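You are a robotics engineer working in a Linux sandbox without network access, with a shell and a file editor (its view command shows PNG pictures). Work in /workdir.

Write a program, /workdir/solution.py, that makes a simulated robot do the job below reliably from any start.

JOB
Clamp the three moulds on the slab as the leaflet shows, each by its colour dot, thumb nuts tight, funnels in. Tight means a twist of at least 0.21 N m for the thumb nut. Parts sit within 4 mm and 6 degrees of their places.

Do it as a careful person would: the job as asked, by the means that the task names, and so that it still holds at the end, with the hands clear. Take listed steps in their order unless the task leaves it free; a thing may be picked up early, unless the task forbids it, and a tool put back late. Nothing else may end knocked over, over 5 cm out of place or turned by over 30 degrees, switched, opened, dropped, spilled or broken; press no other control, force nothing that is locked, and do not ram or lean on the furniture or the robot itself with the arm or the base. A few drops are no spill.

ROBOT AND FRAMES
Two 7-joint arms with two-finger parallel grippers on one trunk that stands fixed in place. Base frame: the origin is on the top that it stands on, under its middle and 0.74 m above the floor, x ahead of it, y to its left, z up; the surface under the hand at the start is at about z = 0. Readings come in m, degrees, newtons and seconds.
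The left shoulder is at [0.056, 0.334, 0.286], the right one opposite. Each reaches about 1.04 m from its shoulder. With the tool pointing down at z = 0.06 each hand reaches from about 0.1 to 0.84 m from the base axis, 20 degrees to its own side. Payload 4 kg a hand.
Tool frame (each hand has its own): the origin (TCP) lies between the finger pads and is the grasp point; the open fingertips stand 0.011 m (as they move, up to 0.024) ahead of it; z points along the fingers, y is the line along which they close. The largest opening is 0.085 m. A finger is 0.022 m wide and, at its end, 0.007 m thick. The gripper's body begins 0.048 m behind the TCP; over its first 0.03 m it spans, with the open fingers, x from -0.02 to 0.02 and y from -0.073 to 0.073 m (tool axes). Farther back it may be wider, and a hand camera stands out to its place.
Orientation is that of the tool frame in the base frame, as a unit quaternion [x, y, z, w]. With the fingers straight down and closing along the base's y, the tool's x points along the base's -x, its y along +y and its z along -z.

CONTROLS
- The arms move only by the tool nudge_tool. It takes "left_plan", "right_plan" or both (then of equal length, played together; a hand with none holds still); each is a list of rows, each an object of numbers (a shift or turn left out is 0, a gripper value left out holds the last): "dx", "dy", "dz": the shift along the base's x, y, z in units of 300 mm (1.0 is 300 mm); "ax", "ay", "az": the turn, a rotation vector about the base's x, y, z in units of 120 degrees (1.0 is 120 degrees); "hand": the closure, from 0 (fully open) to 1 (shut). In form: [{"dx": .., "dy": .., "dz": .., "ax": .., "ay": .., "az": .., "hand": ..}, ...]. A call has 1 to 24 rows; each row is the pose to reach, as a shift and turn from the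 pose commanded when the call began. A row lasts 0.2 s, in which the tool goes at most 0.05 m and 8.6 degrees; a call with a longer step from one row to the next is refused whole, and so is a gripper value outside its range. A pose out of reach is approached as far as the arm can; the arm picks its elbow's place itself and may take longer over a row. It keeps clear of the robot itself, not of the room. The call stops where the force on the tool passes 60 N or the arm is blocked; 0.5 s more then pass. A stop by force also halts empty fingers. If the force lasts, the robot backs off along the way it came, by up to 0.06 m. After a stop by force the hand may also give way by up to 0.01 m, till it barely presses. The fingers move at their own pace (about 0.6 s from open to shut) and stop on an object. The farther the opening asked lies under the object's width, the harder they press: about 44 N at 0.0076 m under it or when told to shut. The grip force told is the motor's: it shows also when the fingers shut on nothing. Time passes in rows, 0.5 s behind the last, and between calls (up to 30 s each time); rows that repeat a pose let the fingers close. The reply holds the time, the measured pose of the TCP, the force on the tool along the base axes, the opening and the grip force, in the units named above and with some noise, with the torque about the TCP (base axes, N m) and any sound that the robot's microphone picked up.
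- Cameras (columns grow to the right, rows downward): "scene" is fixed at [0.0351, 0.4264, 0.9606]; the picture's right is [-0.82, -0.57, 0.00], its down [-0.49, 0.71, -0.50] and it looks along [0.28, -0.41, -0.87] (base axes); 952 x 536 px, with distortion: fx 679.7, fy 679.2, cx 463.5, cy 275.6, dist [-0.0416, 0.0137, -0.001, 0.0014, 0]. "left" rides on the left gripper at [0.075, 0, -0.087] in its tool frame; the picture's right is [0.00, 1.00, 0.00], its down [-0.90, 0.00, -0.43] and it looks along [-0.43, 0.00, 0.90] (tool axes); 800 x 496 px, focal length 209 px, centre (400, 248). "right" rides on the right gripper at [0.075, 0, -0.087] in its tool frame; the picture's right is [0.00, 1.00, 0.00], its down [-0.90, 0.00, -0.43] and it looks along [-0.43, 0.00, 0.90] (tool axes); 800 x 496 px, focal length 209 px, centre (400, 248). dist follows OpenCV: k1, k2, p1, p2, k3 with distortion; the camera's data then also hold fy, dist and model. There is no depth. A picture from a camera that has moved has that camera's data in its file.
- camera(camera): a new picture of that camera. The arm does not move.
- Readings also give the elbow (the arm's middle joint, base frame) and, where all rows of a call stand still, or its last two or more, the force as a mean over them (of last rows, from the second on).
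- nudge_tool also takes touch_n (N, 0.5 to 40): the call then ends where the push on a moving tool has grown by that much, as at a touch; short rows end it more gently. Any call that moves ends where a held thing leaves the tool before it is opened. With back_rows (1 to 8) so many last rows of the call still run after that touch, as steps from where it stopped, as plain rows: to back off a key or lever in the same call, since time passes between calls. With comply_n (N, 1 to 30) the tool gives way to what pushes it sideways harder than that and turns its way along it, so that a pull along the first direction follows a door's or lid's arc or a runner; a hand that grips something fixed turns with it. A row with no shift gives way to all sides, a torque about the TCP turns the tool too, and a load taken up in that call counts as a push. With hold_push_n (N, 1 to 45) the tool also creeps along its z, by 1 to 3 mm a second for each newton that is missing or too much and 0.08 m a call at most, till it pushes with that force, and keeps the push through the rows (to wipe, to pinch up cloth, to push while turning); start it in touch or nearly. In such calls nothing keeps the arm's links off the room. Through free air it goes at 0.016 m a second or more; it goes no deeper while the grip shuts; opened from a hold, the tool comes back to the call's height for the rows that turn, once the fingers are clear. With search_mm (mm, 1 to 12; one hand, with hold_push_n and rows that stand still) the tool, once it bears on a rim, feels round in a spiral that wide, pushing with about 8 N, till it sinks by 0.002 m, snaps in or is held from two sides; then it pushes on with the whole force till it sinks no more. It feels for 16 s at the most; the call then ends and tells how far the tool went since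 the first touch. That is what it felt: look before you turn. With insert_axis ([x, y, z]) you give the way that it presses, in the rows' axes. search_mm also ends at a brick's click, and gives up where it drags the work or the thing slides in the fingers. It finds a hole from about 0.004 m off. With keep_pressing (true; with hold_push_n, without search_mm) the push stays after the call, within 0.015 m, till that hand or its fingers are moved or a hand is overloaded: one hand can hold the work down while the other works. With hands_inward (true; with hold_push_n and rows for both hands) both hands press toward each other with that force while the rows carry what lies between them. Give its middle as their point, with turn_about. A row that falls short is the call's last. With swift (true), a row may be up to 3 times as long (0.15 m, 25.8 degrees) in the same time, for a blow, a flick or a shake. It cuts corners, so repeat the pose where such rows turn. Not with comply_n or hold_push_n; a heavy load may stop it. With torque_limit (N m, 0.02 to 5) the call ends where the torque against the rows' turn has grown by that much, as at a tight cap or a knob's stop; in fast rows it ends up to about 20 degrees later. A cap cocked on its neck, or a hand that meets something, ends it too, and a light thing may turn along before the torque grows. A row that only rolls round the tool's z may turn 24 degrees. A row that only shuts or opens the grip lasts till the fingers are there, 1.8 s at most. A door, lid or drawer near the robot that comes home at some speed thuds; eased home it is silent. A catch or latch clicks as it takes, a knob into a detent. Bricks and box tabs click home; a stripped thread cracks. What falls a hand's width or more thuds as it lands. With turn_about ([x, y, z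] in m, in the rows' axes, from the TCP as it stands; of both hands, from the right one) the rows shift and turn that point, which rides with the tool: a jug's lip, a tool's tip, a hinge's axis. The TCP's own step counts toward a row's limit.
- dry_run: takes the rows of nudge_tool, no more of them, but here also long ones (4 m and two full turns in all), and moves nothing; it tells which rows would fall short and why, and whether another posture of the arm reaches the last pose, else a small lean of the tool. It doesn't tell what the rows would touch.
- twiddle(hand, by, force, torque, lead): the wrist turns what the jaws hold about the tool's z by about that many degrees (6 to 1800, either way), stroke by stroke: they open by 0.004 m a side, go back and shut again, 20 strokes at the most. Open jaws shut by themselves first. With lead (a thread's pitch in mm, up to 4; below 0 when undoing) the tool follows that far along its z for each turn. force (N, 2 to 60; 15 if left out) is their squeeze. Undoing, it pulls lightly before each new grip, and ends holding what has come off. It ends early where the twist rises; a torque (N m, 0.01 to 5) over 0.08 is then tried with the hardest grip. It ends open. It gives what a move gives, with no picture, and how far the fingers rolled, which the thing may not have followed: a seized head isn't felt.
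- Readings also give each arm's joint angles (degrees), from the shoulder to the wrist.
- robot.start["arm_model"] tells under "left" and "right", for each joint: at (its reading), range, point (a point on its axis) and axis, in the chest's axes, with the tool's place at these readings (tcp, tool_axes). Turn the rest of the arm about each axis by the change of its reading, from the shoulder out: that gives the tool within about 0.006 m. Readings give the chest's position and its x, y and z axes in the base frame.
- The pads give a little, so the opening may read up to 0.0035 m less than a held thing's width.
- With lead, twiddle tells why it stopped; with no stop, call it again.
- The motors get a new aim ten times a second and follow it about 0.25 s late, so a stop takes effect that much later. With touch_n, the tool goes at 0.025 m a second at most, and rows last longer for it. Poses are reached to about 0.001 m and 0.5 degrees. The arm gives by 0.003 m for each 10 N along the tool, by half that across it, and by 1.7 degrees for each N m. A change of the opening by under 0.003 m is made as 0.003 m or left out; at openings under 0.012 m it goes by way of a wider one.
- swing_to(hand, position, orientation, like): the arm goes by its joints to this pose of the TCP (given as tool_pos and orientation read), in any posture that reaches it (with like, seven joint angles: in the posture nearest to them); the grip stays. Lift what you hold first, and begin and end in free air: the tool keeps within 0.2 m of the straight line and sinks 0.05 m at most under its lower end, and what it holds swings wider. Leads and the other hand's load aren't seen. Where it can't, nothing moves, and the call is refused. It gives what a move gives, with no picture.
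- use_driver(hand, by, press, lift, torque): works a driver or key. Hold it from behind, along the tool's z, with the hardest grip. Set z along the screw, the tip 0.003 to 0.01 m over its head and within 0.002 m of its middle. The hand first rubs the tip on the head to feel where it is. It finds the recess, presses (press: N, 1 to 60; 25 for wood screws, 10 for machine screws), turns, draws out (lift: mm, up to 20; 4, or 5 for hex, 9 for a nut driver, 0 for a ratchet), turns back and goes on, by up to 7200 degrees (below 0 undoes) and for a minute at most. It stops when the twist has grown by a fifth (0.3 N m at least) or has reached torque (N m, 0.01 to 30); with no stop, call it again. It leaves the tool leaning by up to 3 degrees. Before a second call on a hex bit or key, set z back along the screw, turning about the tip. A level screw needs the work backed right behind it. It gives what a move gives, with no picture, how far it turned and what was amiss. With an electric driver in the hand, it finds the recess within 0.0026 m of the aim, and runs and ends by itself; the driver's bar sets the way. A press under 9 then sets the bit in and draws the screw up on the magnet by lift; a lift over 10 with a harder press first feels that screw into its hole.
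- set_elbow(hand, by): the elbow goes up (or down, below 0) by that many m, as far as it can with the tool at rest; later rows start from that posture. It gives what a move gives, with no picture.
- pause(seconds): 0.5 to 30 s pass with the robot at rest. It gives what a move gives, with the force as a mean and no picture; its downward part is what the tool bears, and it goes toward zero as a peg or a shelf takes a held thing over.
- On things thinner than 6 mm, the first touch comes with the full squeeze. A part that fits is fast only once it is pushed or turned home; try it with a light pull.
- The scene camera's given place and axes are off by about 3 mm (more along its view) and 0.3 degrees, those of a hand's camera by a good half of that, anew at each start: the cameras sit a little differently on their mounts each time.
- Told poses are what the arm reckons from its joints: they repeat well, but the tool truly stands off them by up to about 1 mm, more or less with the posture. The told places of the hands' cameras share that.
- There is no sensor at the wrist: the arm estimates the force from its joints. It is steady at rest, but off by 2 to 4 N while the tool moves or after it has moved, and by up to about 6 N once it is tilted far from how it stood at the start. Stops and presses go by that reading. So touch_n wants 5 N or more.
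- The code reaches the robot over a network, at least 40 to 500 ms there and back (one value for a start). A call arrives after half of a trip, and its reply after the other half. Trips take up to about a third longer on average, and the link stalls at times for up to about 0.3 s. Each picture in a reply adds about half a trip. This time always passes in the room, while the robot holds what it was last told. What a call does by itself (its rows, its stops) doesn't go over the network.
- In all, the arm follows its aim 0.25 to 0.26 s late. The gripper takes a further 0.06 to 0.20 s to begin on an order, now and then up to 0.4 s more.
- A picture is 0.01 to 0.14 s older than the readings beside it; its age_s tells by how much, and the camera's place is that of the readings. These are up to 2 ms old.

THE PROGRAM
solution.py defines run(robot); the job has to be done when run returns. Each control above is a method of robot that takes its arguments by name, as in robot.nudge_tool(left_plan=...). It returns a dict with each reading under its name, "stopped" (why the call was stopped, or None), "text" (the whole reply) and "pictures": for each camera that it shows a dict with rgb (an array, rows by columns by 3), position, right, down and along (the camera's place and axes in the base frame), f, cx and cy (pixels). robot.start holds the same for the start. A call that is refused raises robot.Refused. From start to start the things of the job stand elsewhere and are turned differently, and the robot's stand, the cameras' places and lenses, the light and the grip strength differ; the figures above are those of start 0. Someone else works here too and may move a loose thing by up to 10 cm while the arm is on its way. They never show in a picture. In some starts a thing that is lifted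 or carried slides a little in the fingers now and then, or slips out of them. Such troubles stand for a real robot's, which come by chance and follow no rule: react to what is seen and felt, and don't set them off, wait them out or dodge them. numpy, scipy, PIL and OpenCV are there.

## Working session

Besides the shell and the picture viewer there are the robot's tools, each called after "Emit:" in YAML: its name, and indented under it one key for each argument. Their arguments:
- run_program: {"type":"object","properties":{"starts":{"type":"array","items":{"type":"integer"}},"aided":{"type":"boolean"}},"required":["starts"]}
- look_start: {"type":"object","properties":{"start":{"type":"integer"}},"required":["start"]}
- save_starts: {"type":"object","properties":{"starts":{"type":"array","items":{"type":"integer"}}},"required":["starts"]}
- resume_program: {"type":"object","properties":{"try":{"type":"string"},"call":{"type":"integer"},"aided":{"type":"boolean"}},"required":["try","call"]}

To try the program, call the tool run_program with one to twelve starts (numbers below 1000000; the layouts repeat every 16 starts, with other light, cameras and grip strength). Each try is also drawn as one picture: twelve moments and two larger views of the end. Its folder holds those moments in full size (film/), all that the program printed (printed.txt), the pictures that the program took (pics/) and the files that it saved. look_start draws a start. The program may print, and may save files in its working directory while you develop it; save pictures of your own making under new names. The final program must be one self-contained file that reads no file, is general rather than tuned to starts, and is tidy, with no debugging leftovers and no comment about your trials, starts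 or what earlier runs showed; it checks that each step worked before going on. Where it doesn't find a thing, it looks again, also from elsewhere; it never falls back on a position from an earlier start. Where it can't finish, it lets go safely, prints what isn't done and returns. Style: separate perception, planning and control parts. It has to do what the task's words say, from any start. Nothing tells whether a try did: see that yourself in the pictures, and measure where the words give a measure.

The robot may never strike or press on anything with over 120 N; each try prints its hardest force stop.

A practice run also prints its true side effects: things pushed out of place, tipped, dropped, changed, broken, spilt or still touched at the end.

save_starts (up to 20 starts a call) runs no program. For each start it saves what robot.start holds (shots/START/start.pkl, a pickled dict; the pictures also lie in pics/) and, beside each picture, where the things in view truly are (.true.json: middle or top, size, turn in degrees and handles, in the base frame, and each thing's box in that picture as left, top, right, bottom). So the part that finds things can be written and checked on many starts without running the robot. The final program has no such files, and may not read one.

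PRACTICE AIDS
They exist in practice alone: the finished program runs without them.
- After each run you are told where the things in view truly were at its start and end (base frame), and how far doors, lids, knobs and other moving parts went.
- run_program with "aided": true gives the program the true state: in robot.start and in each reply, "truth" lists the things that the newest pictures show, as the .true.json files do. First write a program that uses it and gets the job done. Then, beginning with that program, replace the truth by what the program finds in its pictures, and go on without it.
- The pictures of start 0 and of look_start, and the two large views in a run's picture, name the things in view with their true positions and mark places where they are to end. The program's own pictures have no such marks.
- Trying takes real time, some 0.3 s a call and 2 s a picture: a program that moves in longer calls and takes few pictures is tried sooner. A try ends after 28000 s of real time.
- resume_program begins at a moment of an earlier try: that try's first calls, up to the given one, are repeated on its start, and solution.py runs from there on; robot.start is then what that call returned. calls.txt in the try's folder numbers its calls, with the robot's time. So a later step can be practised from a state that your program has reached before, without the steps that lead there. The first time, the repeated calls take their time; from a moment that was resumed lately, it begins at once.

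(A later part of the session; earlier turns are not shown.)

Emit:
run_program:
  starts: [260,263,265,266,267,272,273,274,275,276,277,278]
  aided: true

```text
start 260: the program ran to its end; ended at 2093 s after 936 calls; force stops 0; side effects: none; picture: runs/023_start260/film.png
truly, at the start (base frame, m): clamping slab middle [0.272, 0.069, 0.045], turned 176.0 degrees; pocket frame middle [0.134, 0.526, 0.023], turned -67.0 degrees; clamp bar middle [0.389, -0.34, 0.006], turned 12.0 degrees; pink mould block middle [0.412, 0.312, 0.015], turned 70.0 degrees; pink mould cover middle [0.287, 0.244, 0.011], turned 17.0 degrees; small funnel middle [0.198, -0.066, 0.022], turned -172.0 degrees; blue mould block middle [0.423, 0.491, 0.015], turned 99.0 degrees; blue mould cover middle [0.453, 0.572, 0.011], turned 83.0 degrees; small funnel middle [0.292, -0.048, 0.022], turned 170.0 degrees; yellow mould block middle [0.155, 0.241, 0.015], turned -142.0 degrees; yellow mould cover middle [0.327, 0.556, 0.011], turned 6.0 degrees; small funnel middle [0.325, -0.157, 0.022], turned -146.0 degrees; thumb nut middle [0.175, -0.218, 0.009], turned -136.0 degrees; thumb nut middle [0.461, -0.15, 0.009], turned -99.0 degrees; wood stain tin middle [0.63, 0.7, 0.059], turned -78.0 degrees; leaflet middle [0.591, 0.096, 0.133], turned -89.0 degrees
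truly, at the end (base frame, m): clamping slab middle [0.272, 0.069, 0.045], turned 176.0 degrees; pocket frame middle [0.272, 0.07, 0.045], turned -4.0 degrees; clamp bar middle [0.272, 0.069, 0.074], turned -4.0 degrees; pink mould block middle [0.331, 0.065, 0.037], turned -4.0 degrees; pink mould cover middle [0.331, 0.066, 0.057], turned -4.0 degrees; small funnel middle [0.212, 0.072, 0.086], turned -176.0 degrees; blue mould block middle [0.272, 0.069, 0.037], turned -4.0 degrees; blue mould cover middle [0.272, 0.069, 0.057], turned -3.0 degrees; small funnel middle [0.272, 0.069, 0.086], turned 167.0 degrees; yellow mould block middle [0.212, 0.074, 0.037], turned 177.0 degrees; yellow mould cover middle [0.212, 0.074, 0.057], turned 178.0 degrees; small funnel middle [0.332, 0.065, 0.086], turned -150.0 degrees; thumb nut middle [0.15, 0.076, 0.088], turned -120.0 degrees; thumb nut middle [0.394, 0.061, 0.088], turned -89.0 degrees
injected slip
injected slip
injected slip
there was no way to take the bar
there was no way to take the bar
injected slip
The moulds are clamped and the funnels are in.

start 263: the program ran to its end; ended at 1872 s after 845 calls; force stops 0; side effects: none; picture: runs/023_start263/film.png
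truly, at the start (base frame, m): clamping slab middle [0.339, -0.033, 0.045], turned -173.0 degrees; pocket frame middle [0.396, 0.218, 0.023], turned 55.0 degrees; clamp bar middle [0.534, -0.165, 0.006], turned -9.0 degrees; pink mould block middle [0.374, 0.581, 0.015], turned 140.0 degrees; pink mould cover middle [0.259, 0.403, 0.011], turned -124.0 degrees; small funnel middle [0.185, -0.226, 0.012], turned -170.0 degrees; blue mould block middle [0.451, 0.416, 0.015], turned 154.0 degrees; blue mould cover middle [0.233, 0.577, 0.011], turned 93.0 degrees; small funnel middle [0.346, -0.281, 0.022], turned -72.0 degrees; yellow mould block middle [0.244, 0.178, 0.015], turned 39.0 degrees; yellow mould cover middle [0.56, 0.402, 0.011], turned 137.0 degrees; small funnel middle [0.341, -0.2, 0.033], turned -89.0 degrees; thumb nut middle [0.21, -0.274, 0.009], turned 15.0 degrees; thumb nut middle [0.42, -0.421, 0.009], turned 103.0 degrees; leaflet middle [0.65, 0.122, 0.133], turned -86.0 degrees; funnel holder middle [0.281, -0.201, 0.014], turned -89.0 degrees
truly, at the end (base frame, m): clamping slab middle [0.34, -0.033, 0.045], turned -173.0 degrees; pocket frame middle [0.34, -0.032, 0.045], turned 6.0 degrees; clamp bar middle [0.34, -0.032, 0.074], turned 7.0 degrees; pink mould block middle [0.399, -0.025, 0.037], turned 6.0 degrees; pink mould cover middle [0.398, -0.025, 0.057], turned -174.0 degrees; small funnel middle [0.34, -0.033, 0.086], turned -118.0 degrees; blue mould block middle [0.34, -0.033, 0.037], turned 6.0 degrees; blue mould cover middle [0.339, -0.033, 0.057], turned 6.0 degrees; small funnel middle [0.28, -0.039, 0.086], turned -124.0 degrees; yellow mould block middle [0.28, -0.038, 0.037], turned 6.0 degrees; yellow mould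 cover middle [0.28, -0.038, 0.057], turned 6.0 degrees; small funnel middle [0.4, -0.025, 0.086], turned -83.0 degrees; thumb nut middle [0.219, -0.047, 0.088], turned 47.0 degrees; thumb nut middle [0.461, -0.019, 0.088], turned 155.0 degrees
injected slip
injected slip
injected slip
injected slip
The moulds are clamped and the funnels are in.

start 265: the program ran to its end; ended at 2103 s after 957 calls; force stops 0; side effects: none; picture: runs/023_start265/film.png
truly, at the start (base frame, m): clamping slab middle [0.264, -0.016, 0.045], turned -93.0 degrees; pocket frame middle [0.136, 0.013, 0.023], turned 93.0 degrees; clamp bar middle [0.309, -0.233, 0.006], turned -2.0 degrees; pink mould block middle [0.402, 0.016, 0.015], turned 163.0 degrees; pink mould cover middle [0.311, 0.199, 0.011], turned -50.0 degrees; small funnel middle [0.238, -0.383, 0.022], turned 18.0 degrees; blue mould block middle [0.41, 0.198, 0.015], turned 142.0 degrees; blue mould cover middle [0.341, 0.327, 0.011], turned 118.0 degrees; small funnel middle [0.295, -0.281, 0.012], turned -79.0 degrees; yellow mould block middle [0.484, 0.393, 0.015], turned -143.0 degrees; yellow mould cover middle [0.188, 0.227, 0.011], turned -111.0 degrees; small funnel middle [0.413, -0.295, 0.033], turned -80.0 degrees; thumb nut middle [0.249, -0.442, 0.009], turned 122.0 degrees; thumb nut middle [0.329, -0.395, 0.009], turned 86.0 degrees; funnel holder middle [0.354, -0.306, 0.014], turned -80.0 degrees; leaflet middle [0.601, 0.014, 0.133], turned -97.0 degrees
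truly, at the end (base frame, m): clamping slab middle [0.263, -0.019, 0.045], turned -94.0 degrees; pocket frame middle [0.264, -0.018, 0.045], turned 86.0 degrees; clamp bar middle [0.263, -0.018, 0.074], turned 86.0 degrees; pink mould block middle [0.267, 0.042, 0.037], turned -94.0 degrees; pink mould cover middle [0.267, 0.042, 0.057], turned -93.0 degrees; small funnel middle [0.267, 0.042, 0.086], turned -16.0 degrees; blue mould block middle [0.263, -0.019, 0.037], turned 86.0 degrees; blue mould cover middle [0.263, -0.019, 0.057], turned 86.0 degrees; small funnel middle [0.259, -0.077, 0.086], turned 65.0 degrees; yellow mould block middle [0.259, -0.078, 0.037], turned -94.0 degrees; yellow mould cover middle [0.259, -0.077, 0.057], turned 86.0 degrees; small funnel middle [0.263, -0.018, 0.086], turned -52.0 degrees; thumb nut middle [0.256, -0.14, 0.088], turned 73.0 degrees; thumb nut middle [0.271, 0.103, 0.088], turned -171.0 degrees; lid middle [0.61, -0.56, 0.1], turned -107.0 degrees; funnel holder middle [0.355, -0.309, 0.014], turned -79.0 degrees
injected slip
injected slip
injected slip
the nut has come off its stud
the nut did not come between the fingers
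the nut did not come between the fingers
the nut did not come between the fingers
the nut did not come between the fingers
the nut did not come between the fingers
injected slip
The moulds are clamped and the funnels are in.

start 266: the program ran to its end; ended at 2591 s after 1649 calls; force stops 0; side effects: none; picture: runs/023_start266/film.png
truly, at the start (base frame, m): clamping slab middle [0.199, 0.07, 0.045], turned -94.0 degrees; pocket frame middle [0.32, 0.277, 0.023], turned 2.0 degrees; clamp bar middle [0.386, -0.144, 0.006], turned 3.0 degrees; pink mould block middle [0.35, 0.382, 0.015], turned 158.0 degrees; pink mould cover middle [0.456, 0.567, 0.011], turned -43.0 degrees; small funnel middle [0.242, -0.144, 0.022], turned -61.0 degrees; blue mould block middle [0.55, 0.409, 0.015], turned 114.0 degrees; blue mould cover middle [0.15, 0.484, 0.011], turned -97.0 degrees; small funnel middle [0.389, -0.158, 0.034], turned -5.0 degrees; yellow mould block middle [0.33, 0.187, 0.015], turned 75.0 degrees; yellow mould cover middle [0.236, 0.42, 0.011], turned 139.0 degrees; small funnel middle [0.463, -0.146, 0.034], turned -88.0 degrees; thumb nut middle [0.145, -0.179, 0.009], turned -119.0 degrees; thumb nut middle [0.403, -0.295, 0.009], turned -79.0 degrees; leaflet middle [0.66, 0.004, 0.133], turned -89.0 degrees; wood stain tin middle [0.68, 0.6, 0.059], turned -78.0 degrees
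truly, at the end (base frame, m): clamping slab middle [0.199, 0.07, 0.045], turned -94.0 degrees; pocket frame middle [0.199, 0.07, 0.045], turned -94.0 degrees; clamp bar middle [0.352, 0.157, 0.016], turned 113.0 degrees; pink mould block middle [0.203, 0.13, 0.037], turned 86.0 degrees; pink mould cover middle [0.203, 0.13, 0.057], turned -93.0 degrees; small funnel middle [0.311, -0.22, 0.033], turned -62.0 degrees; blue mould block middle [0.199, 0.07, 0.037], turned 86.0 degrees; blue mould cover middle [0.199, 0.07, 0.057], turned 86.0 degrees; small funnel middle [0.43, -0.22, 0.033], turned -5.0 degrees; yellow mould block middle [0.195, 0.011, 0.037], turned 86.0 degrees; yellow mould cover middle [0.195, 0.011, 0.057], turned 87.0 degrees; small funnel middle [0.37, -0.221, 0.033], turned -88.0 degrees; thumb nut middle [0.145, -0.179, 0.009], turned -119.0 degrees; thumb nut middle [0.403, -0.295, 0.009], turned -79.0 degrees
injected slip
injected slip
injected slip
there was no way to take the bar
the bar is not where it was
there was no way to take the bar
there was no way to take the bar
there was no way to take the bar
the bar is not where it was
there was no way to take the bar
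the fingers met something at the bar
Not fitted: bar, nut, nut, funnel, funnel, funnel

start 267: the program ran to its end; ended at 2361 s after 1042 calls; force stops 0; side effects: none; picture: runs/023_start267/film.png
truly, at the start (base frame, m): clamping slab middle [0.367, 0.202, 0.045], turned -89.0 degrees; pocket frame middle [0.625, 0.228, 0.023], turned -11.0 degrees; clamp bar middle [0.251, 0.003, 0.006], turned -80.0 degrees; pink mould block middle [0.718, -0.01, 0.015], turned -131.0 degrees; pink mould cover middle [0.612, -0.053, 0.011], turned -114.0 degrees; small funnel middle [0.089, 0.118, 0.012], turned -157.0 degrees; blue mould block middle [0.461, -0.113, 0.015], turned 53.0 degrees; blue mould cover middle [0.504, 0.015, 0.011], turned -84.0 degrees; small funnel middle [0.247, 0.041, 0.034], turned 143.0 degrees; yellow mould block middle [0.852, -0.025, 0.015], turned -5.0 degrees; yellow mould cover middle [0.697, -0.241, 0.011], turned 88.0 degrees; small funnel middle [0.086, -0.023, 0.012], turned -89.0 degrees; thumb nut middle [0.008, 0.15, 0.009], turned -8.0 degrees; thumb nut middle [0.089, -0.138, 0.009], turned -65.0 degrees; leaflet middle [0.436, -0.264, 0.133], turned 179.0 degrees
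truly, at the end (base frame, m): clamping slab middle [0.366, 0.202, 0.045], turned -89.0 degrees; pocket frame middle [0.366, 0.203, 0.045], turned -89.0 degrees; clamp bar middle [0.366, 0.202, 0.074], turned -89.0 degrees; pink mould block middle [0.366, 0.262, 0.037], turned -89.0 degrees; pink mould cover middle [0.365, 0.262, 0.057], turned -89.0 degrees; small funnel middle [0.366, 0.202, 0.086], turned 118.0 degrees; blue mould block middle [0.365, 0.202, 0.037], turned 91.0 degrees; blue mould cover middle [0.365, 0.202, 0.057], turned -89.0 degrees; small funnel middle [0.366, 0.142, 0.086], turned 115.0 degrees; yellow mould block middle [0.367, 0.142, 0.037], turned 91.0 degrees; yellow mould cover middle [0.367, 0.142, 0.057], turned 91.0 degrees; small funnel middle [0.365, 0.262, 0.086], turned 132.0 degrees; thumb nut middle [0.369, 0.08, 0.088], turned -112.0 degrees; thumb nut middle [0.363, 0.324, 0.088], turned 50.0 degrees
injected slip
injected slip
injected slip
injected slip
injected slip
injected slip
injected slip
there was no way to take the bar
injected slip
The moulds are clamped and the funnels are in.

start 272: the program ran to its end; ended at 2914 s after 1341 calls; force stops 1, the hardest at 127 N; side effects: none; picture: runs/023_start272/film.png
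truly, at the start (base frame, m): clamping slab middle [0.356, -0.039, 0.045], turned -171.0 degrees; pocket frame middle [0.434, 0.104, 0.023], turned 174.0 degrees; clamp bar middle [0.269, -0.264, 0.006], turned -10.0 degrees; pink mould block middle [0.636, 0.282, 0.015], turned -74.0 degrees; pink mould cover middle [0.504, 0.416, 0.011], turned -60.0 degrees; small funnel middle [0.168, -0.247, 0.023], turned -170.0 degrees; blue mould block middle [0.376, 0.338, 0.015], turned 43.0 degrees; blue mould cover middle [0.184, 0.262, 0.011], turned 29.0 degrees; small funnel middle [0.233, -0.246, 0.034], turned -67.0 degrees; yellow mould block middle [0.472, 0.253, 0.015], turned -61.0 degrees; yellow mould cover middle [0.341, 0.208, 0.011], turned -142.0 degrees; small funnel middle [0.355, -0.425, 0.022], turned 177.0 degrees; thumb nut middle [0.279, -0.487, 0.009], turned -77.0 degrees; thumb nut middle [0.401, -0.498, 0.009], turned -122.0 degrees; leaflet middle [0.664, -0.175, 0.133], turned -93.0 degrees; funnel holder middle [0.37, -0.37, 0.014], turned -90.0 degrees
truly, at the end (base frame, m): clamping slab middle [0.357, -0.03, 0.045], turned -173.0 degrees; pocket frame middle [0.357, -0.03, 0.045], turned -173.0 degrees; clamp bar middle [0.351, 0.132, 0.006], turned -2.0 degrees; pink mould block middle [0.417, -0.022, 0.037], turned -172.0 degrees; pink mould cover middle [0.417, -0.022, 0.057], turned -172.0 degrees; small funnel middle [0.416, -0.022, 0.074], turned -124.0 degrees; blue mould block middle [0.357, -0.03, 0.037], turned 7.0 degrees; blue mould cover middle [0.357, -0.03, 0.057], turned 7.0 degrees; small funnel middle [0.358, -0.029, 0.074], turned 30.0 degrees; yellow mould block middle [0.298, -0.038, 0.037], turned -173.0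 degrees; yellow mould cover middle [0.297, -0.038, 0.057], turned -173.0 degrees; small funnel middle [0.297, -0.039, 0.074], turned -114.0 degrees; thumb nut middle [0.236, -0.046, 0.088], turned -144.0 degrees; thumb nut middle [0.478, -0.014, 0.088], turned -127.0 degrees; funnel holder middle [0.37, -0.371, 0.014], turned -90.0 degrees
injected slip
the part slipped out of the fingers
the part slipped out of the fingers
the part slipped out of the fingers
injected slip
injected slip
the bar does not sit in its place
injected slip
injected slip
the nut has come off its stud
injected slip
the funnel does not sit in its place
the funnel does not sit in its place
the funnel does not sit in its place
the funnel does not sit in its place
the funnel does not sit in its place
there was no way to take the funnel
there was no way to take the funnel
there was no way to take the funnel
there was no way to take the funnel
Not fitted: funnel

start 273: the program ran to its end; ended at 1669 s after 718 calls; force stops 0; side effects: none; picture: runs/023_start273/film.png
truly, at the start (base frame, m): clamping slab middle [0.28, 0.139, 0.045], turned 12.0 degrees; pocket frame middle [0.39, 0.453, 0.023], turned -9.0 degrees; clamp bar middle [0.324, 0.005, 0.006], turned -6.0 degrees; pink mould block middle [0.072, 0.56, 0.015], turned -174.0 degrees; pink mould cover middle [0.201, 0.603, 0.011], turned -73.0 degrees; small funnel middle [0.259, -0.031, 0.022], turned 21.0 degrees; blue mould block middle [0.326, 0.325, 0.015], turned 130.0 degrees; blue mould cover middle [0.366, 0.557, 0.011], turned -9.0 degrees; small funnel middle [0.316, -0.032, 0.015], turned -9.0 degrees; yellow mould block middle [0.442, 0.28, 0.015], turned -81.0 degrees; yellow mould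 cover middle [0.321, 0.678, 0.011], turned 17.0 degrees; small funnel middle [0.533, -0.043, 0.022], turned -1.0 degrees; thumb nut middle [0.382, -0.169, 0.009], turned -59.0 degrees; thumb nut middle [0.549, -0.136, 0.009], turned 58.0 degrees; funnel holder middle [0.31, -0.079, 0.014], turned -96.0 degrees; leaflet middle [0.656, 0.285, 0.133], turned -87.0 degrees
truly, at the end (base frame, m): clamping slab middle [0.28, 0.138, 0.045], turned 12.0 degrees; pocket frame middle [0.28, 0.138, 0.045], turned 12.0 degrees; clamp bar middle [0.28, 0.138, 0.074], turned 12.0 degrees; pink mould block middle [0.223, 0.125, 0.037], turned 12.0 degrees; pink mould cover middle [0.223, 0.125, 0.057], turned -168.0 degrees; small funnel middle [0.222, 0.125, 0.086], turned 34.0 degrees; blue mould block middle [0.28, 0.138, 0.037], turned -168.0 degrees; blue mould cover middle [0.28, 0.138, 0.057], turned -168.0 degrees; small funnel middle [0.279, 0.137, 0.086], turned 64.0 degrees; yellow mould block middle [0.339, 0.15, 0.037], turned -168.0 degrees; yellow mould cover middle [0.339, 0.15, 0.057], turned 12.0 degrees; small funnel middle [0.339, 0.151, 0.086], turned 41.0 degrees; thumb nut middle [0.161, 0.112, 0.088], turned -131.0 degrees; thumb nut middle [0.399, 0.164, 0.088], turned 55.0 degrees
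injected slip
injected slip
injected slip
injected slip
injected slip
injected slip
The moulds are clamped and the funnels are in.

start 274: the program ran to its end; ended at 2488 s after 1002 calls; force stops 0; side effects: none; picture: runs/023_start274/film.png
truly, at the start (base frame, m): clamping slab middle [0.298, -0.081, 0.045], turned -90.0 degrees; pocket frame middle [0.209, 0.153, 0.023], turned -173.0 degrees; clamp bar middle [0.369, -0.281, 0.006], turned -1.0 degrees; pink mould block middle [0.417, 0.078, 0.015], turned 37.0 degrees; pink mould cover middle [0.212, 0.289, 0.011], turned -126.0 degrees; small funnel middle [0.256, -0.278, 0.034], turned 111.0 degrees; blue mould block middle [0.333, 0.292, 0.015], turned 44.0 degrees; blue mould cover middle [0.386, 0.432, 0.011], turned 84.0 degrees; small funnel middle [0.362, -0.279, 0.034], turned -92.0 degrees; yellow mould block middle [0.558, 0.206, 0.015], turned -42.0 degrees; yellow mould cover middle [0.313, 0.476, 0.011], turned 90.0 degrees; small funnel middle [0.453, -0.398, 0.012], turned -53.0 degrees; thumb nut middle [0.276, -0.443, 0.009], turned -134.0 degrees; thumb nut middle [0.489, -0.498, 0.009], turned -31.0 degrees; leaflet middle [0.672, -0.171, 0.133], turned -89.0 degrees; funnel holder middle [0.366, -0.358, 0.014], turned -84.0 degrees
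truly, at the end (base frame, m): clamping slab middle [0.298, -0.081, 0.045], turned -90.0 degrees; pocket frame middle [0.298, -0.081, 0.045], turned 90.0 degrees; clamp bar middle [0.299, -0.081, 0.074], turned 90.0 degrees; pink mould block middle [0.298, -0.02, 0.037], turned 90.0 degrees; pink mould cover middle [0.297, -0.02, 0.057], turned -90.0 degrees; small funnel middle [0.306, -0.365, 0.033], turned 118.0 degrees; blue mould block middle [0.299, -0.081, 0.037], turned 90.0 degrees; blue mould cover middle [0.299, -0.082, 0.057], turned 91.0 degrees; small funnel middle [0.427, -0.352, 0.033], turned -116.0 degrees; yellow mould block middle [0.298, -0.141, 0.037], turned -90.0 degrees; yellow mould cover middle [0.298, -0.14, 0.057], turned -90.0 degrees; small funnel middle [0.453, -0.398, 0.012], turned -53.0 degrees; thumb nut middle [0.253, 0.03, 0.031], turned -67.0 degrees; thumb nut middle [0.298, 0.041, 0.088], turned -2.0 degrees; funnel holder middle [0.366, -0.359, 0.014], turned -83.0 degrees
the part slipped out of the fingers
injected slip
injected slip
there was no way to take the bar
injected slip
the left arm has no free way
the part slipped out of the fingers
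the nut is not where it was
the nut is not where it was
the nut is not to be found
the nut is not to be found
the nut is not to be found
the nut is not where it was
the nut is not where it was
there was no way to take the nut
there was no way to take the nut
Not fitted: nut, funnel, funnel, funnel

start 275: the program ran to its end; ended at 2375 s after 947 calls; force stops 0; side effects: none; picture: runs/023_start275/film.png
truly, at the start (base frame, m): clamping slab middle [0.215, 0.029, 0.045], turned -93.0 degrees; pocket frame middle [0.357, 0.068, 0.023], turned 90.0 degrees; clamp bar middle [0.204, -0.418, 0.006], turned -1.0 degrees; pink mould block middle [0.269, 0.295, 0.015], turned 55.0 degrees; pink mould cover middle [0.334, 0.414, 0.011], turned -137.0 degrees; small funnel middle [0.136, -0.195, 0.022], turned -33.0 degrees; blue mould block middle [0.002, 0.241, 0.015], turned -48.0 degrees; blue mould cover middle [0.026, 0.163, 0.011], turned -96.0 degrees; small funnel middle [0.274, -0.181, 0.022], turned -26.0 degrees; yellow mould block middle [0.16, 0.26, 0.015], turned -142.0 degrees; yellow mould cover middle [0.381, 0.53, 0.011], turned 135.0 degrees; small funnel middle [0.384, -0.201, 0.012], turned 16.0 degrees; thumb nut middle [-0.002, -0.215, 0.009], turned 158.0 degrees; thumb nut middle [0.177, -0.348, 0.009], turned 106.0 degrees; wood stain tin middle [0.58, 0.55, 0.059], turned -78.0 degrees; leaflet middle [0.566, -0.031, 0.133], turned -90.0 degrees
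truly, at the end (base frame, m): clamping slab middle [0.215, 0.029, 0.045], turned -93.0 degrees; pocket frame middle [0.216, 0.03, 0.045], turned 87.0 degrees; clamp bar middle [0.216, 0.029, 0.074], turned 87.0 degrees; pink mould block middle [0.218, 0.089, 0.037], turned 87.0 degrees; pink mould cover middle [0.218, 0.089, 0.057], turned 87.0 degrees; small funnel middle [0.216, 0.029, 0.086], turned -6.0 degrees; blue mould block middle [0.216, 0.03, 0.037], turned -94.0 degrees; blue mould cover middle [0.216, 0.03, 0.057], turned 87.0 degrees; small funnel middle [0.212, -0.032, 0.086], turned -48.0 degrees; yellow mould block middle [0.213, -0.031, 0.037], turned -93.0 degrees; yellow mould cover middle [0.213, -0.031, 0.057], turned 87.0 degrees; small funnel middle [0.218, 0.089, 0.086], turned 41.0 degrees; thumb nut middle [0.221, 0.151, 0.088], turned -120.0 degrees; thumb nut middle [0.21, -0.093, 0.088], turned 75.0 degrees; lid middle [0.56, -0.51, 0.1], turned -107.0 degrees; wood stain tin middle [0.58, 0.55, 0.059], turned -78.0 degrees
injected slip
injected slip
injected slip
there was no way to take the bar
there was no way to take the bar
the bar is not where it was
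the bar met something on its way down
injected slip
injected slip
injected slip
The moulds are clamped and the funnels are in.

start 276: the program ran to its end; ended at 1507 s after 699 calls; force stops 0; side effects: none; picture: runs/023_start276/film.png
truly, at the start (base frame, m): clamping slab middle [0.272, 0.069, 0.045], turned 176.0 degrees; pocket frame middle [0.134, 0.526, 0.023], turned -67.0 degrees; clamp bar middle [0.389, -0.34, 0.006], turned 12.0 degrees; pink mould block middle [0.412, 0.313, 0.015], turned 70.0 degrees; pink mould cover middle [0.287, 0.244, 0.011], turned 17.0 degrees; small funnel middle [0.198, -0.066, 0.022], turned -172.0 degrees; blue mould block middle [0.422, 0.491, 0.015], turned 99.0 degrees; blue mould cover middle [0.453, 0.572, 0.011], turned 83.0 degrees; small funnel middle [0.292, -0.048, 0.022], turned 170.0 degrees; yellow mould cover middle [0.326, 0.556, 0.011], turned 6.0 degrees; small funnel middle [0.325, -0.157, 0.022], turned -146.0 degrees; thumb nut middle [0.175, -0.218, 0.009], turned -136.0 degrees; thumb nut middle [0.461, -0.15, 0.009], turned -99.0 degrees; leaflet middle [0.591, 0.096, 0.133], turned -89.0 degrees; wood stain tin middle [0.63, 0.7, 0.059], turned -78.0 degrees; funnel holder middle [0.32, -0.12, 0.014], turned -90.0 degrees
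truly, at the end (base frame, m): clamping slab middle [0.272, 0.07, 0.045], turned 176.0 degrees; pocket frame middle [0.273, 0.07, 0.045], turned 176.0 degrees; clamp bar middle [0.272, 0.07, 0.074], turned 176.0 degrees; pink mould block middle [0.332, 0.066, 0.037], turned -4.0 degrees; pink mould cover middle [0.332, 0.066, 0.057], turned -4.0 degrees; small funnel middle [0.272, 0.07, 0.086], turned -146.0 degrees; blue mould block middle [0.273, 0.071, 0.037], turned -4.0 degrees; blue mould cover middle [0.273, 0.07, 0.057], turned -4.0 degrees; small funnel middle [0.331, 0.067, 0.086], turned -164.0 degrees; yellow mould block middle [0.213, 0.074, 0.037], turned 176.0 degrees; yellow mould cover middle [0.212, 0.074, 0.057], turned -3.0 degrees; small funnel middle [0.212, 0.074, 0.086], turned -119.0 degrees; thumb nut middle [0.151, 0.078, 0.088], turned 174.0 degrees; thumb nut middle [0.394, 0.062, 0.088], turned -95.0 degrees
injected slip
injected slip
the yellow cover is not where it was
injected slip
The moulds are clamped and the funnels are in.

start 277: the program ran to its end; ended at 2869 s after 1397 calls; force stops 0; side effects: none; picture: runs/023_start277/film.png
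truly, at the start (base frame, m): clamping slab middle [0.229, 0.057, 0.045], turned -46.0 degrees; pocket frame middle [0.454, 0.151, 0.023], turned -90.0 degrees; clamp bar middle [0.252, -0.146, 0.006], turned -1.0 degrees; pink mould block middle [0.365, 0.287, 0.015], turned -22.0 degrees; pink mould cover middle [0.206, 0.42, 0.011], turned 41.0 degrees; small funnel middle [0.221, -0.293, 0.022], turned -74.0 degrees; blue mould block middle [0.359, 0.396, 0.015], turned -131.0 degrees; blue mould cover middle [0.258, 0.276, 0.011], turned -10.0 degrees; small funnel middle [0.308, -0.243, 0.033], turned -87.0 degrees; yellow mould block middle [0.649, 0.39, 0.015], turned 69.0 degrees; yellow mould cover middle [0.237, 0.568, 0.011], turned 165.0 degrees; small funnel middle [0.412, -0.273, 0.022], turned -169.0 degrees; thumb nut middle [0.182, -0.418, 0.009], turned -119.0 degrees; thumb nut middle [0.359, -0.374, 0.009], turned -173.0 degrees; leaflet middle [0.651, -0.048, 0.133], turned -89.0 degrees; wood stain tin middle [0.68, 0.55, 0.059], turned -78.0 degrees
truly, at the end (base frame, m): clamping slab middle [0.229, 0.057, 0.045], turned -46.0 degrees; pocket frame middle [0.229, 0.058, 0.045], turned -46.0 degrees; clamp bar middle [0.125, -0.082, 0.016], turned -68.0 degrees; pink mould block middle [0.189, 0.101, 0.037], turned -47.0 degrees; small funnel middle [0.221, -0.293, 0.022], turned -74.0 degrees; blue mould block middle [0.229, 0.058, 0.037], turned 133.0 degrees; blue mould cover middle [0.229, 0.058, 0.057], turned -46.0 degrees; yellow mould block middle [0.271, 0.014, 0.037], turned -46.0 degrees; yellow mould cover middle [0.271, 0.014, 0.057], turned -45.0 degrees; small funnel middle [0.412, -0.273, 0.022], turned -169.0 degrees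; thumb nut middle [0.182, -0.418, 0.009], turned -119.0 degrees; thumb nut middle [0.359, -0.374, 0.009], turned -173.0 degrees
injected slip
injected slip
injected slip
the blue cover is not where it was
injected slip
injected slip
injected slip
the bar is not where it was
the fingers met something at the bar
the bar is not where it was
the fingers met something at the bar
the fingers met something at the bar
the bar is not where it was
the fingers met something at the bar
the bar is not where it was
Not fitted: bar, nut, nut, funnel, funnel, funnel

start 278: the program ran to its end; ended at 1741 s after 674 calls; force stops 0; side effects: none; picture: runs/023_start278/film.png
truly, at the start (base frame, m): clamping slab middle [0.272, 0.144, 0.045], turned 122.0 degrees; pocket frame middle [0.335, 0.36, 0.023], turned 2.0 degrees; clamp bar middle [0.378, -0.066, 0.006], turned 6.0 degrees; pink mould block middle [0.487, 0.158, 0.015], turned -141.0 degrees; pink mould cover middle [0.142, 0.628, 0.011], turned -29.0 degrees; small funnel middle [0.29, -0.243, 0.022], turned 59.0 degrees; blue mould block middle [0.587, 0.388, 0.015], turned -87.0 degrees; blue mould cover middle [0.45, 0.471, 0.011], turned 133.0 degrees; small funnel middle [0.361, -0.229, 0.022], turned 3.0 degrees; yellow mould block middle [0.475, 0.258, 0.015], turned -167.0 degrees; yellow mould cover middle [0.295, 0.455, 0.011], turned 148.0 degrees; small funnel middle [0.52, -0.224, 0.022], turned -80.0 degrees; thumb nut middle [0.446, -0.362, 0.009], turned -106.0 degrees; thumb nut middle [0.602, -0.257, 0.009], turned -152.0 degrees; funnel holder middle [0.37, -0.17, 0.014], turned -90.0 degrees; leaflet middle [0.648, 0.077, 0.133], turned -87.0 degrees
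truly, at the end (base frame, m): clamping slab middle [0.272, 0.143, 0.045], turned 122.0 degrees; pocket frame middle [0.272, 0.143, 0.045], turned -58.0 degrees; clamp bar middle [0.272, 0.144, 0.074], turned -58.0 degrees; pink mould block middle [0.304, 0.094, 0.037], turned 122.0 degrees; pink mould cover middle [0.304, 0.094, 0.057], turned -58.0 degrees; small funnel middle [0.271, 0.144, 0.086], turned 151.0 degrees; blue mould block middle [0.272, 0.145, 0.037], turned 122.0 degrees; blue mould cover middle [0.273, 0.145, 0.057], turned 122.0 degrees; small funnel middle [0.303, 0.092, 0.086], turned 5.0 degrees; yellow mould block middle [0.24, 0.195, 0.037], turned -58.0 degrees; yellow mould cover middle [0.24, 0.195, 0.057], turned 122.0 degrees; small funnel middle [0.24, 0.195, 0.086], turned 10.0 degrees; thumb nut middle [0.208, 0.247, 0.088], turned -49.0 degrees; thumb nut middle [0.337, 0.04, 0.088], turned 162.0 degrees
injected slip
injected slip
injected slip
injected slip
injected slip
The moulds are clamped and the funnels are in.
```

```bash
cd /workdir; f=runs/023_start272/log.txt; grep -n "stopped" $f | grep -v "changed by as much\|twiddle\|it sank" | cut -c1-260; n=$(grep -n "=== transfer bar" $f | head -1 | cut -d: -f1); tail -n +$n $f | grep -v "pic o\|square\|twiddle" | cut -c1-190 | head -120
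```

```text
1396 #686 === transfer bar left 0.3 True lean 0 0
1400 #689 loose bar 1.00 200 0
1400 #689 pick bar True d[0.5 0.1 0.0] r[0.0 0.0 -0.0]
1402 #691 loose bar 1.00 190 0
1402 #691 pick bar True d[0.6 -0.2 0.0] r[0.0 0.0 -0.0]
1413 #701 gripped 0.032 0.0322 31.1 [-0.4, 0.2, 1.0]
1416 #704 in hand d[0.0 0.3 0.2] r[-0.0 0.4 0.1] agr 0.96 111 1 [0.12 0.05 0.16 0.48 0.12 0.04]
1418 #706 in hand d[0.1 0.3 -0.0] r[-0.0 0.6 0.1] agr 0.96 111 1 [0.08 0.05 0.1  0.48 0.1  0.04]
1418 #706 sight slab 1.00 96 d[-0.7 0.4 0.0] r[0.0 -0.0 -0.2] [0.15 0.11 0.25 0.08 0.08 0.07]
1418 #706 line up d[-1.0 0.4 -32.9] r[-0.1 -0.5 -0.0]
1422 #709 in hand d[0.1 0.3 0.0] r[-0.0 0.5 0.1] agr 0.96 113 1 [0.09 0.05 0.11 0.48 0.1  0.04]
1422 #709 sight slab 0.99 115 d[-0.7 0.7 0.4] r[-0.0 0.0 -0.2] [0.1  0.09 0.19 0.08 0.07 0.06]
1422 #709 line up d[0.2 -0.2 -0.2] r[0.2 0.0 0.2]
1427 #713   stopped nudge_tool stopped in row 11 (left hand): the force on the tool changed by as much as was asked; the commanded pose now lies on the row's line, as far along as the tool g
1427 #713 lowered d[-0.7 -0.7 21.5] r[-0.1 0.1 0.4] [-1.5, -0.4, 2.4]
1431 #714   stopped nudge_tool stopped in row 2 (left hand): it sank and bears again, or is held from two sides; the commanded pose is now the measured one
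1431 #714 felt d[-0.5 -0.3 3.8] r[0.2 -1.1 -0.3] [-1.4, 0.2, 2.3] True
1433 #716   stopped nudge_tool stopped in row 6 (left hand): the force on the tool changed by as much as was asked; the commanded pose now lies on the row's line, as far along as the tool go
1433 #716 lowered d[-0.3 -0.3 1.9] r[0.2 -1.2 -0.3] [-1.7, 0.6, 3.1]
1436 #719 sight slab 0.99 141 d[-0.8 0.7 0.1] r[-0.0 0.0 -0.3] [0.09 0.1  0.17 0.08 0.06 0.06]
1436 #719 after: bar 0.99 167 d[-0.5 -0.3 2.1] r[0.0 -0.7 -0.2] [0.08 0.08 0.11 0.52 0.1  0.04]
1448 #724 sight slab 1.00 81 d[0.5 1.0 0.0] r[-0.0 -0.0 -0.0] [0.2  0.15 0.38 0.08 0.08 0.07]
1448 #724 after: bar 0.97 140 d[-0.4 -1.2 2.0] r[0.0 -0.7 -0.0] [0.12 0.18 0.2  0.46 0.19 0.16]
1448 #724 sight slab 1.00 184 d[-0.7 -0.9 0.3] r[0.0 -0.0 0.0] [0.07 0.08 0.2  0.08 0.07 0.05]
1448 #724 after: bar 0.99 140 d[-0.9 -0.4 1.5] r[0.2 -0.7 -0.1] [0.17 0.09 0.23 0.55 0.16 0.06]
1448 #724 TROUBLE the bar does not sit in its place
1450 #725 === transfer bar left 0.1 True lean 1 0
1452 #728 loose bar 1.00 169 1
1452 #728 pick bar True d[0.5 -0.6 0.4] r[0.1 -0.2 -0.1]
1454 #730 loose bar 1.00 169 1
1454 #730 pick bar True d[0.7 -0.5 0.4] r[0.1 -0.1 -0.1]
1464 #740 gripped 0.032 0.0322 30.6 [-0.8, 0.0, 1.4]
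1467 #743 in hand d[-0.1 0.3 -1.4] r[0.0 -0.2 0.1] agr 0.97 113 1 [0.08 0.05 0.11 0.48 0.1  0.04]
1468 #745 in hand d[0.3 0.2 -1.2] r[0.0 -0.6 0.1] agr 0.99 113 1 [0.11 0.05 0.1  0.47 0.12 0.04]
1468 #745 sight slab 1.00 98 d[0.2 -0.4 0.1] r[0.0 0.0 0.0] [0.13 0.1  0.25 0.08 0.07 0.06]
1468 #745 line up d[-0.6 0.1 -34.2] r[0.1 -0.9 0.6]
1471 #748 in hand d[-0.1 0.3 -1.4] r[-0.0 -0.1 0.2] agr 0.96 113 1 [0.08 0.05 0.11 0.48 0.1  0.04]
1471 #748 sight slab 0.98 107 d[0.0 -0.7 0.2] r[0.0 -0.0 -0.0] [0.1  0.09 0.19 0.08 0.07 0.06]
1471 #748 line up d[0.3 0.0 -0.8] r[0.0 0.4 -0.3]
1480 #754 lowered d[0.0 -0.8 0.2] r[0.1 -0.2 -0.0] [-1.7, 0.9, 6.3]
1483 #757 sight slab 0.99 134 d[0.2 -0.3 0.1] r[0.0 -0.0 -0.0] [0.1  0.1  0.19 0.08 0.07 0.06]
1483 #757 after: bar 1.00 164 d[0.3 -0.8 -0.1] r[0.1 -0.0 -0.0] [0.09 0.07 0.13 0.55 0.11 0.04]
1483 #757 === transfer nut right 0.5 True lean 0 0
1500 #762 loose nut 0.92 64 0
1500 #762 pick nut True d[-2.5 -1.3 0.0] r[0.0 -0.0 0.0]
1502 #764 loose nut 0.77 64 0
1502 #764 pick nut True d[-2.3 -1.0 0.0] r[0.0 -0.0 0.0]
1512 #774 gripped 0.0301 0.03 31.4 [0.1, 1.5, 0.5]
1515 #777 in hand d[-0.4 0.0 0.7] r[-0.1 -0.2 -0.0] agr 1.00 54 1 [0.53 0.08 0.65 0.45 0.97 0.48]
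1519 #779 in hand d[-0.4 0.0 0.8] r[-0.2 -0.5 -0.0] agr 1.00 54 1 [0.34 0.08 0.46 0.44 0.86 0.46]
1519 #779 sight slab 0.98 202 d[0.7 -0.3 0.6] r[0.0 0.0 0.4] [0.09 0.07 0.18 0.07 0.06 0.04]
1519 #779 line up d[0.4 -0.0 -43.8] r[0.9 0.1 0.0]
1523 #782 in hand d[-0.3 0.0 0.7] r[-0.2 -0.6 -0.0] agr 1.00 54 1 [0.28 0.07 0.39 0.43 0.8  0.45]
1523 #782 sight slab 0.99 147 d[0.8 -0.3 0.7] r[0.0 -0.0 0.4] [0.09 0.06 0.18 0.08 0.06 0.04]
1523 #782 line up d[-0.1 -0.3 -1.0] r[-0.0 0.1 0.0]
1524 #783 INJECT nut 6.6 2
1527 #785   stopped nudge_tool stopped in row 11 (right hand): the force on the tool changed by as much as was asked; the commanded pose now lies on the row's line, as far along as the tool 
1531 #788 TROUBLE injected slip
1532 #789 DROPPED nut d[473.9 -17.5 162.5] r[-118.1 -135.1 -0.4] 0.0
1532 #789 LOST nut
1549 #796 guesses [(np.float64(1.19), array([ 0.469, -0.019,  0.089]), 44), (0.0, array([0.806, 0.218, 0.006]), 4), (0.0, array([0.808, 0.036, 0.007]), 4), (0.0, array([0.292, 0.01 , 0.027])
1567 #802 close look nut 1.47 [ 0.469 -0.02   0.092] 47
1567 #802 === transfer nut left 3.2 True lean 47 0
1586 #808 loose nut 1.00 55 45
1586 #808 pick nut True d[-0.9 0.6 1.6] r[-1.4 1.1 -0.2]
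1587 #810 loose nut 0.96 55 46
1587 #810 pick nut True d[-0.2 0.7 1.4] r[-1.1 0.9 -0.1]
1596 #818 gripped 0.0284 0.03 30.9 [-1.4, 0.0, 2.2]
1598 #821 in hand d[-0.4 0.2 0.5] r[-0.1 0.0 0.0] agr 0.94 51 1 [0.38 0.1  0.5  0.46 0.85 0.47]
1602 #823 in hand d[-0.2 0.2 0.3] r[-0.1 0.1 0.1] agr 0.98 51 1 [0.39 0.09 0.51 0.46 0.84 0.46]
1602 #823 sight slab 0.99 155 d[-0.6 1.2 0.2] r[-0.0 0.0 0.1] [0.15 0.07 0.17 0.07 0.07 0.04]
1602 #823 line up d[-0.2 1.4 -46.2] r[0.3 -0.1 0.0]
1605 #826 in hand d[-0.3 0.3 0.5] r[-0.2 0.1 0.3] agr 0.98 51 1 [0.32 0.08 0.43 0.45 0.81 0.45]
1605 #826 sight slab 1.00 84 d[-0.4 1.1 0.4] r[-0.0 0.0 0.1] [0.15 0.07 0.17 0.08 0.08 0.04]
1605 #826 line up d[-0.3 -0.0 0.4] r[-0.3 0.1 -0.0]
1611 #830   stopped nudge_tool stopped in row 13 (left hand): the force on the tool changed by as much as was asked; the commanded pose now lies on the row's line, as far along as the tool g
1611 #830 nut touch 6.7 [-0.9, 0.9, 0.9]
1611 #831 in hand d[-0.3 0.3 0.4] r[-0.2 0.1 0.4] agr 1.00 51 1 [0.36 0.09 0.48 0.45 0.83 0.46]
1611 #831 sight slab 0.99 82 d[-0.5 0.8 0.6] r[-0.0 0.0 0.0] [0.15 0.06 0.18 0.08 0.08 0.03]
1611 #831 nut check True [-0.5 -0.5 -6.8]
1804 #841 sight slab 0.95 149 d[-0.0 0.7 -0.0] r[-0.0 0.0 -0.0] [0.1  0.09 0.25 0.08 0.07 0.05]
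1804 #841 after: nut 0.98 64 d[-0.1 -0.1 0.1] r[0.2 0.5 -19.1] [0.22 0.43 1.02 1.55 1.45 1.73]
1804 #841 === transfer nut right 2.5 True lean 0 0
1817 #846 loose nut 0.94 64 0
1817 #846 pick nut True d[-2.0 -0.9 0.0] r[0.0 0.0 0.0]
1818 #848 loose nut 0.78 64 0
1818 #848 pick nut True d[-1.8 -0.7 0.0] r[0.0 0.0 0.0]
1829 #857 gripped 0.0295 0.03 30.5 [0.8, 0.4, 1.5]
1832 #860 in hand d[-0.2 0.1 -0.0] r[0.0 -0.1 0.1] agr 1.00 54 1 [0.51 0.09 0.63 0.45 0.86 0.47]
1837 #862 in hand d[-0.6 0.1 0.4] r[0.1 -0.1 0.3] agr 1.00 54 1 [0.4  0.08 0.52 0.45 0.84 0.47]
1837 #862 sight slab 0.98 195 d[1.5 -0.8 0.0] r[0.0 0.0 0.4] [0.12 0.08 0.21 0.08 0.07 0.05]
1837 #862 line up d[0.5 -0.7 -43.7] r[0.1 -0.0 -0.0]
1840 #865 in hand d[-0.7 0.1 0.5] r[0.0 -0.3 0.5] agr 1.00 54 1 [0.32 0.07 0.45 0.43 0.9  0.46]
1840 #865 sight slab 0.98 147 d[1.6 -1.0 0.5] r[0.0 0.0 0.3] [0.1  0.07 0.21 0.08 0.07 0.04]
1840 #865 line up d[0.0 0.2 -0.0] r[0.3 0.0 -0.0]
1843 #868 INJECT nut 3.2 10
1846 #870   stopped nudge_tool stopped in row 10 (right hand): the force on the tool changed by as much as was asked; the commanded pose now lies on the row's line, as far along as the tool 
1850 #873 TROUBLE injected slip
1852 #874 DROPPED nut d[236.7 -38.7 161.9] r[109.2 143.1 0.2] 0.0
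1852 #874 LOST nut
1868 #881 guesses [(np.float64(1.52), array([ 0.238, -0.04 ,  0.097]), 10), (np.float64(0.9), array([0.289, 0.01 , 0.028]), 86), (0.0, array([ 0.047, -0.252,  0.087]), 2), (0.0, array([-0.06
1889 #887 close look nut 1.78 [ 0.238 -0.04   0.097] 10
1889 #887 === transfer nut right 0.6 True lean 10 0
1898 #890 loose nut 0.97 64 9
1898 #890 pick nut True d[-0.2 0.5 -0.7] r[-1.1 -1.3 -0.1]
1899 #892 loose nut 1.00 64 10
1899 #892 pick nut True d[0.3 0.2 -0.6] r[-0.4 -0.3 0.0]
1920 #904 LOST nut
1920 #904 TROUBLE the nut has come off its stud
1941 #913 guesses [(np.float64(1.33), array([0.272, 0.298, 0.009]), 1), (0.0, array([0.256, 0.267, 0.036]), 11), (0.0, array([-0.059, -0.129,  0.007]), 3), (0.0, array([0.528, 0.3  , 0.085])
1975 #922 close look nut 1.89 [0.273 0.299 0.009] 1
1975 #922 === transfer nut right 0.8 True lean 0 0
2000 #927 loose nut 1.00 64 0
2000 #927 pick nut True d[0.8 -0.3 0.0] r[0.0 0.0 -0.0]
2001 #929 loose nut 0.95 64 0
2001 #929 pick nut True d[1.0 -0.1 0.0] r[0.0 0.0 -0.0]
2012 #939 gripped 0.0311 0.03 30.8 [-1.3, -0.6, -0.5]
2015 #942 in hand d[-1.0 0.0 -0.4] r[-0.2 -0.5 0.0] agr 1.00 54 1 [0.27 0.07 0.36 0.43 0.75 0.44]
2020 #944 in hand d[-1.0 -0.0 -0.4] r[-0.3 -0.4 0.0] agr 1.00 54 1 [0.31 0.07 0.41 0.44 0.8  0.45]
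2020 #944 sight slab 0.97 152 d[1.9 -6.4 0.3] r[0.0 0.0 2.2] [0.13 0.1  0.28 0.08 0.07 0.06]
```

```bash
cd /workdir; f=runs/023_start272/log.txt; awk '{c=substr($2,2)+0} c>=892 && c<=1010' $f | grep -v "in hand" | cut -c1-230 | head -70; sed -n 895,908p runs/023_start272/calls.txt; grep -n "force" runs/023_start272/printed.txt
```

```text
1899 #892 loose nut 1.00 64 10
1899 #892   pic o129
1899 #892 pick nut True d[0.3 0.2 -0.6] r[-0.4 -0.3 0.0]
1914 #902 twiddle 30.0 0.0468 d[240.7 -41.6 116.2] r[-108.3 -131.8 -2.2]
1914 #902 square d[-3.1 2.8 -0.0] r[-7.1 -6.3 -0.3]
1920 #904   stopped twiddle the force on the tool passed its limit at 127 N (the readings are from after the stop); the commanded pose is now the measured one
1920 #904 twiddle 41.0 0.0112 d[220.9 -20.0 134.6] r[-158.8 -74.7 1.9]
1920 #904 LOST nut
1920 #904 TROUBLE the nut has come off its stud
1941 #913 guesses [(np.float64(1.33), array([0.272, 0.298, 0.009]), 1), (0.0, array([0.256, 0.267, 0.036]), 11), (0.0, array([-0.059, -0.129,  0.007]), 3), (0.0, array([0.528, 0.3  , 0.085]), 173), (0.0, array([ 0.046, -0.254,  0.
1975 #922 close look nut 1.89 [0.273 0.299 0.009] 1
1975 #922   pic o130
1975 #922   pic o131
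1975 #922   pic o132
1975 #922 === transfer nut right 0.8 True lean 0 0
2000 #927 loose nut 1.00 64 0
2000 #927   pic o133
2000 #927 pick nut True d[0.8 -0.3 0.0] r[0.0 0.0 -0.0]
2001 #929 loose nut 0.95 64 0
2001 #929   pic o134
2001 #929 pick nut True d[1.0 -0.1 0.0] r[0.0 0.0 -0.0]
2012 #939 gripped 0.0311 0.03 30.8 [-1.3, -0.6, -0.5]
2020 #944 sight slab 0.97 152 d[1.9 -6.4 0.3] r[0.0 0.0 2.2] [0.13 0.1  0.28 0.08 0.07 0.06]
2020 #944   pic o135
2020 #944 line up d[0.9 -7.4 -45.9] r[0.1 0.5 0.0]
2024 #948 sight slab 0.98 149 d[2.2 -6.5 0.3] r[0.0 0.0 2.2] [0.12 0.08 0.23 0.08 0.07 0.05]
2024 #948   pic o136
2024 #948 line up d[0.8 -0.6 -0.5] r[0.1 0.3 0.0]
2029 #952   stopped nudge_tool stopped in row 10 (right hand): the force on the tool changed by as much as was asked; the commanded pose now lies on the row's line, as far along as the tool got
2029 #952 nut touch 9.2 [-0.2, -0.4, 0.2]
2039 #953   stopped nudge_tool stopped in row 2 (right hand): it sank and bears again, or is held from two sides; the commanded pose is now the measured one
2039 #954 sight slab 0.97 147 d[1.8 -6.7 0.6] r[0.0 0.0 2.2] [0.11 0.08 0.23 0.08 0.07 0.05]
2039 #954   pic o137
2039 #954 nut check True [-0.6  1.7 -6.3]
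2044 #955 twiddle 30.0 0.0461 d[236.9 -46.0 113.5] r[-120.5 -132.9 1.1]
2044 #955 square d[0.1 -1.0 1.8] r[0.1 -0.9 0.0]
2111 #957 twiddle 970.0 0.0461 d[237.0 -46.7 113.1] r[-39.7 175.3 0.9]
2111 #957 square d[-0.0 -0.3 -1.2] r[-0.6 0.1 -0.0]
2171 #959 twiddle 720.0 0.0461 d[236.4 -47.1 109.2] r[39.7 -175.2 -1.4]
2171 #959 square d[0.6 0.1 0.2] r[-0.8 -0.5 0.0]
2227 #961   stopped twiddle the twist at the wrist rose to the torque asked for
2227 #961 twiddle 473.0 0.0461 d[236.2 -46.6 109.4] r[173.0 -48.7 0.7]
2230 #964 sight slab 0.96 104 d[1.9 -6.8 -0.1] r[0.0 -0.0 2.2] [0.23 0.07 0.26 0.08 0.08 0.06]
2230 #964 after: nut 0.98 64 d[-0.5 -1.7 -1.4] r[0.3 0.2 -0.4] [0.34 0.19 0.82 1.25 1.38 1.27]
2230 #964   pic o138
2230 #964 === transfer funnel right 0.5 True lean 0 0
2237 #967 loose funnel 0.96 98 0
2237 #967   pic o139
2237 #967 pick funnel True d[0.1 -0.9 0.0] r[-0.0 0.0 0.0]
2238 #969 loose funnel 1.00 98 0
2238 #969   pic o140
2238 #969 pick funnel True d[-0.2 -1.0 0.0] r[-0.0 0.0 0.0]
2249 #979 gripped 0.0356 0.036 30.8 [-1.6, -1.3, -0.7]
2256 #984 sight slab 0.91 135 d[-0.2 -0.6 -0.2] r[-0.0 0.0 0.7] [0.16 0.09 0.18 0.08 0.08 0.05]
2256 #984 sight bar 0.10 116 d[0.0 0.0 -0.0] r[-0.0 0.0 -0.1] [0.84 0.48 0.49 0.08 0.08 0.22]
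2256 #984   pic o141
2256 #984 line up d[-0.4 1.2 -38.8] r[-2.0 -0.4 -0.0]
2259 #987 sight slab 0.96 91 d[-0.3 -0.4 -0.1] r[-0.0 0.0 0.7] [0.17 0.08 0.19 0.08 0.08 0.04]
2259 #987 sight bar 0.13 91 d[-0.0 -0.2 -0.0] r[0.0 -0.0 0.1] [0.78 0.44 0.47 0.08 0.08 0.2 ]
2259 #987   pic o142
2259 #987 line up d[0.6 0.1 -0.9] r[0.2 0.2 0.0]
2267 #993 lowered d[-0.3 0.9 -1.4] r[-0.2 -0.0 -0.0] [-1.4, -0.9, 0.3]
2270 #996 sight slab 0.96 140 d[-0.2 -0.5 -0.2] r[-0.0 -0.0 0.8] [0.16 0.1  0.18 0.08 0.07 0.05]
2270 #996 after: funnel 1.00 86 d[-0.1 1.8 -9.3] r[3.7 -0.1 -0.0] [0.18 0.28 0.63 0.9  1.17 0.1 ]
2270 #996   pic o143
2270 #996 === transfer funnel right 1.5 True lean 15 15
2281 #999 loose funnel 0.98 98 0
2281 #999   pic o144
2281 #999 pick funnel True d[1.0 -0.1 -0.0] r[0.0 0.0 -0.0]
2282 #1001 loose funnel 0.93 98 0
895 1898.9 s camera
896 1900.0 s nudge_tool
897 1900.7 s nudge_tool
898 1901.5 s nudge_tool
899 1902.3 s nudge_tool
900 1904.9 s nudge_tool
901 1906.1 s nudge_tool
902 1906.9 s nudge_tool
903 1907.7 s nudge_tool
904 1908.5 s nudge_tool
905 1913.9 s twiddle
906 1915.1 s nudge_tool
907 1919.8 s twiddle
908 1921.3 s pause
```

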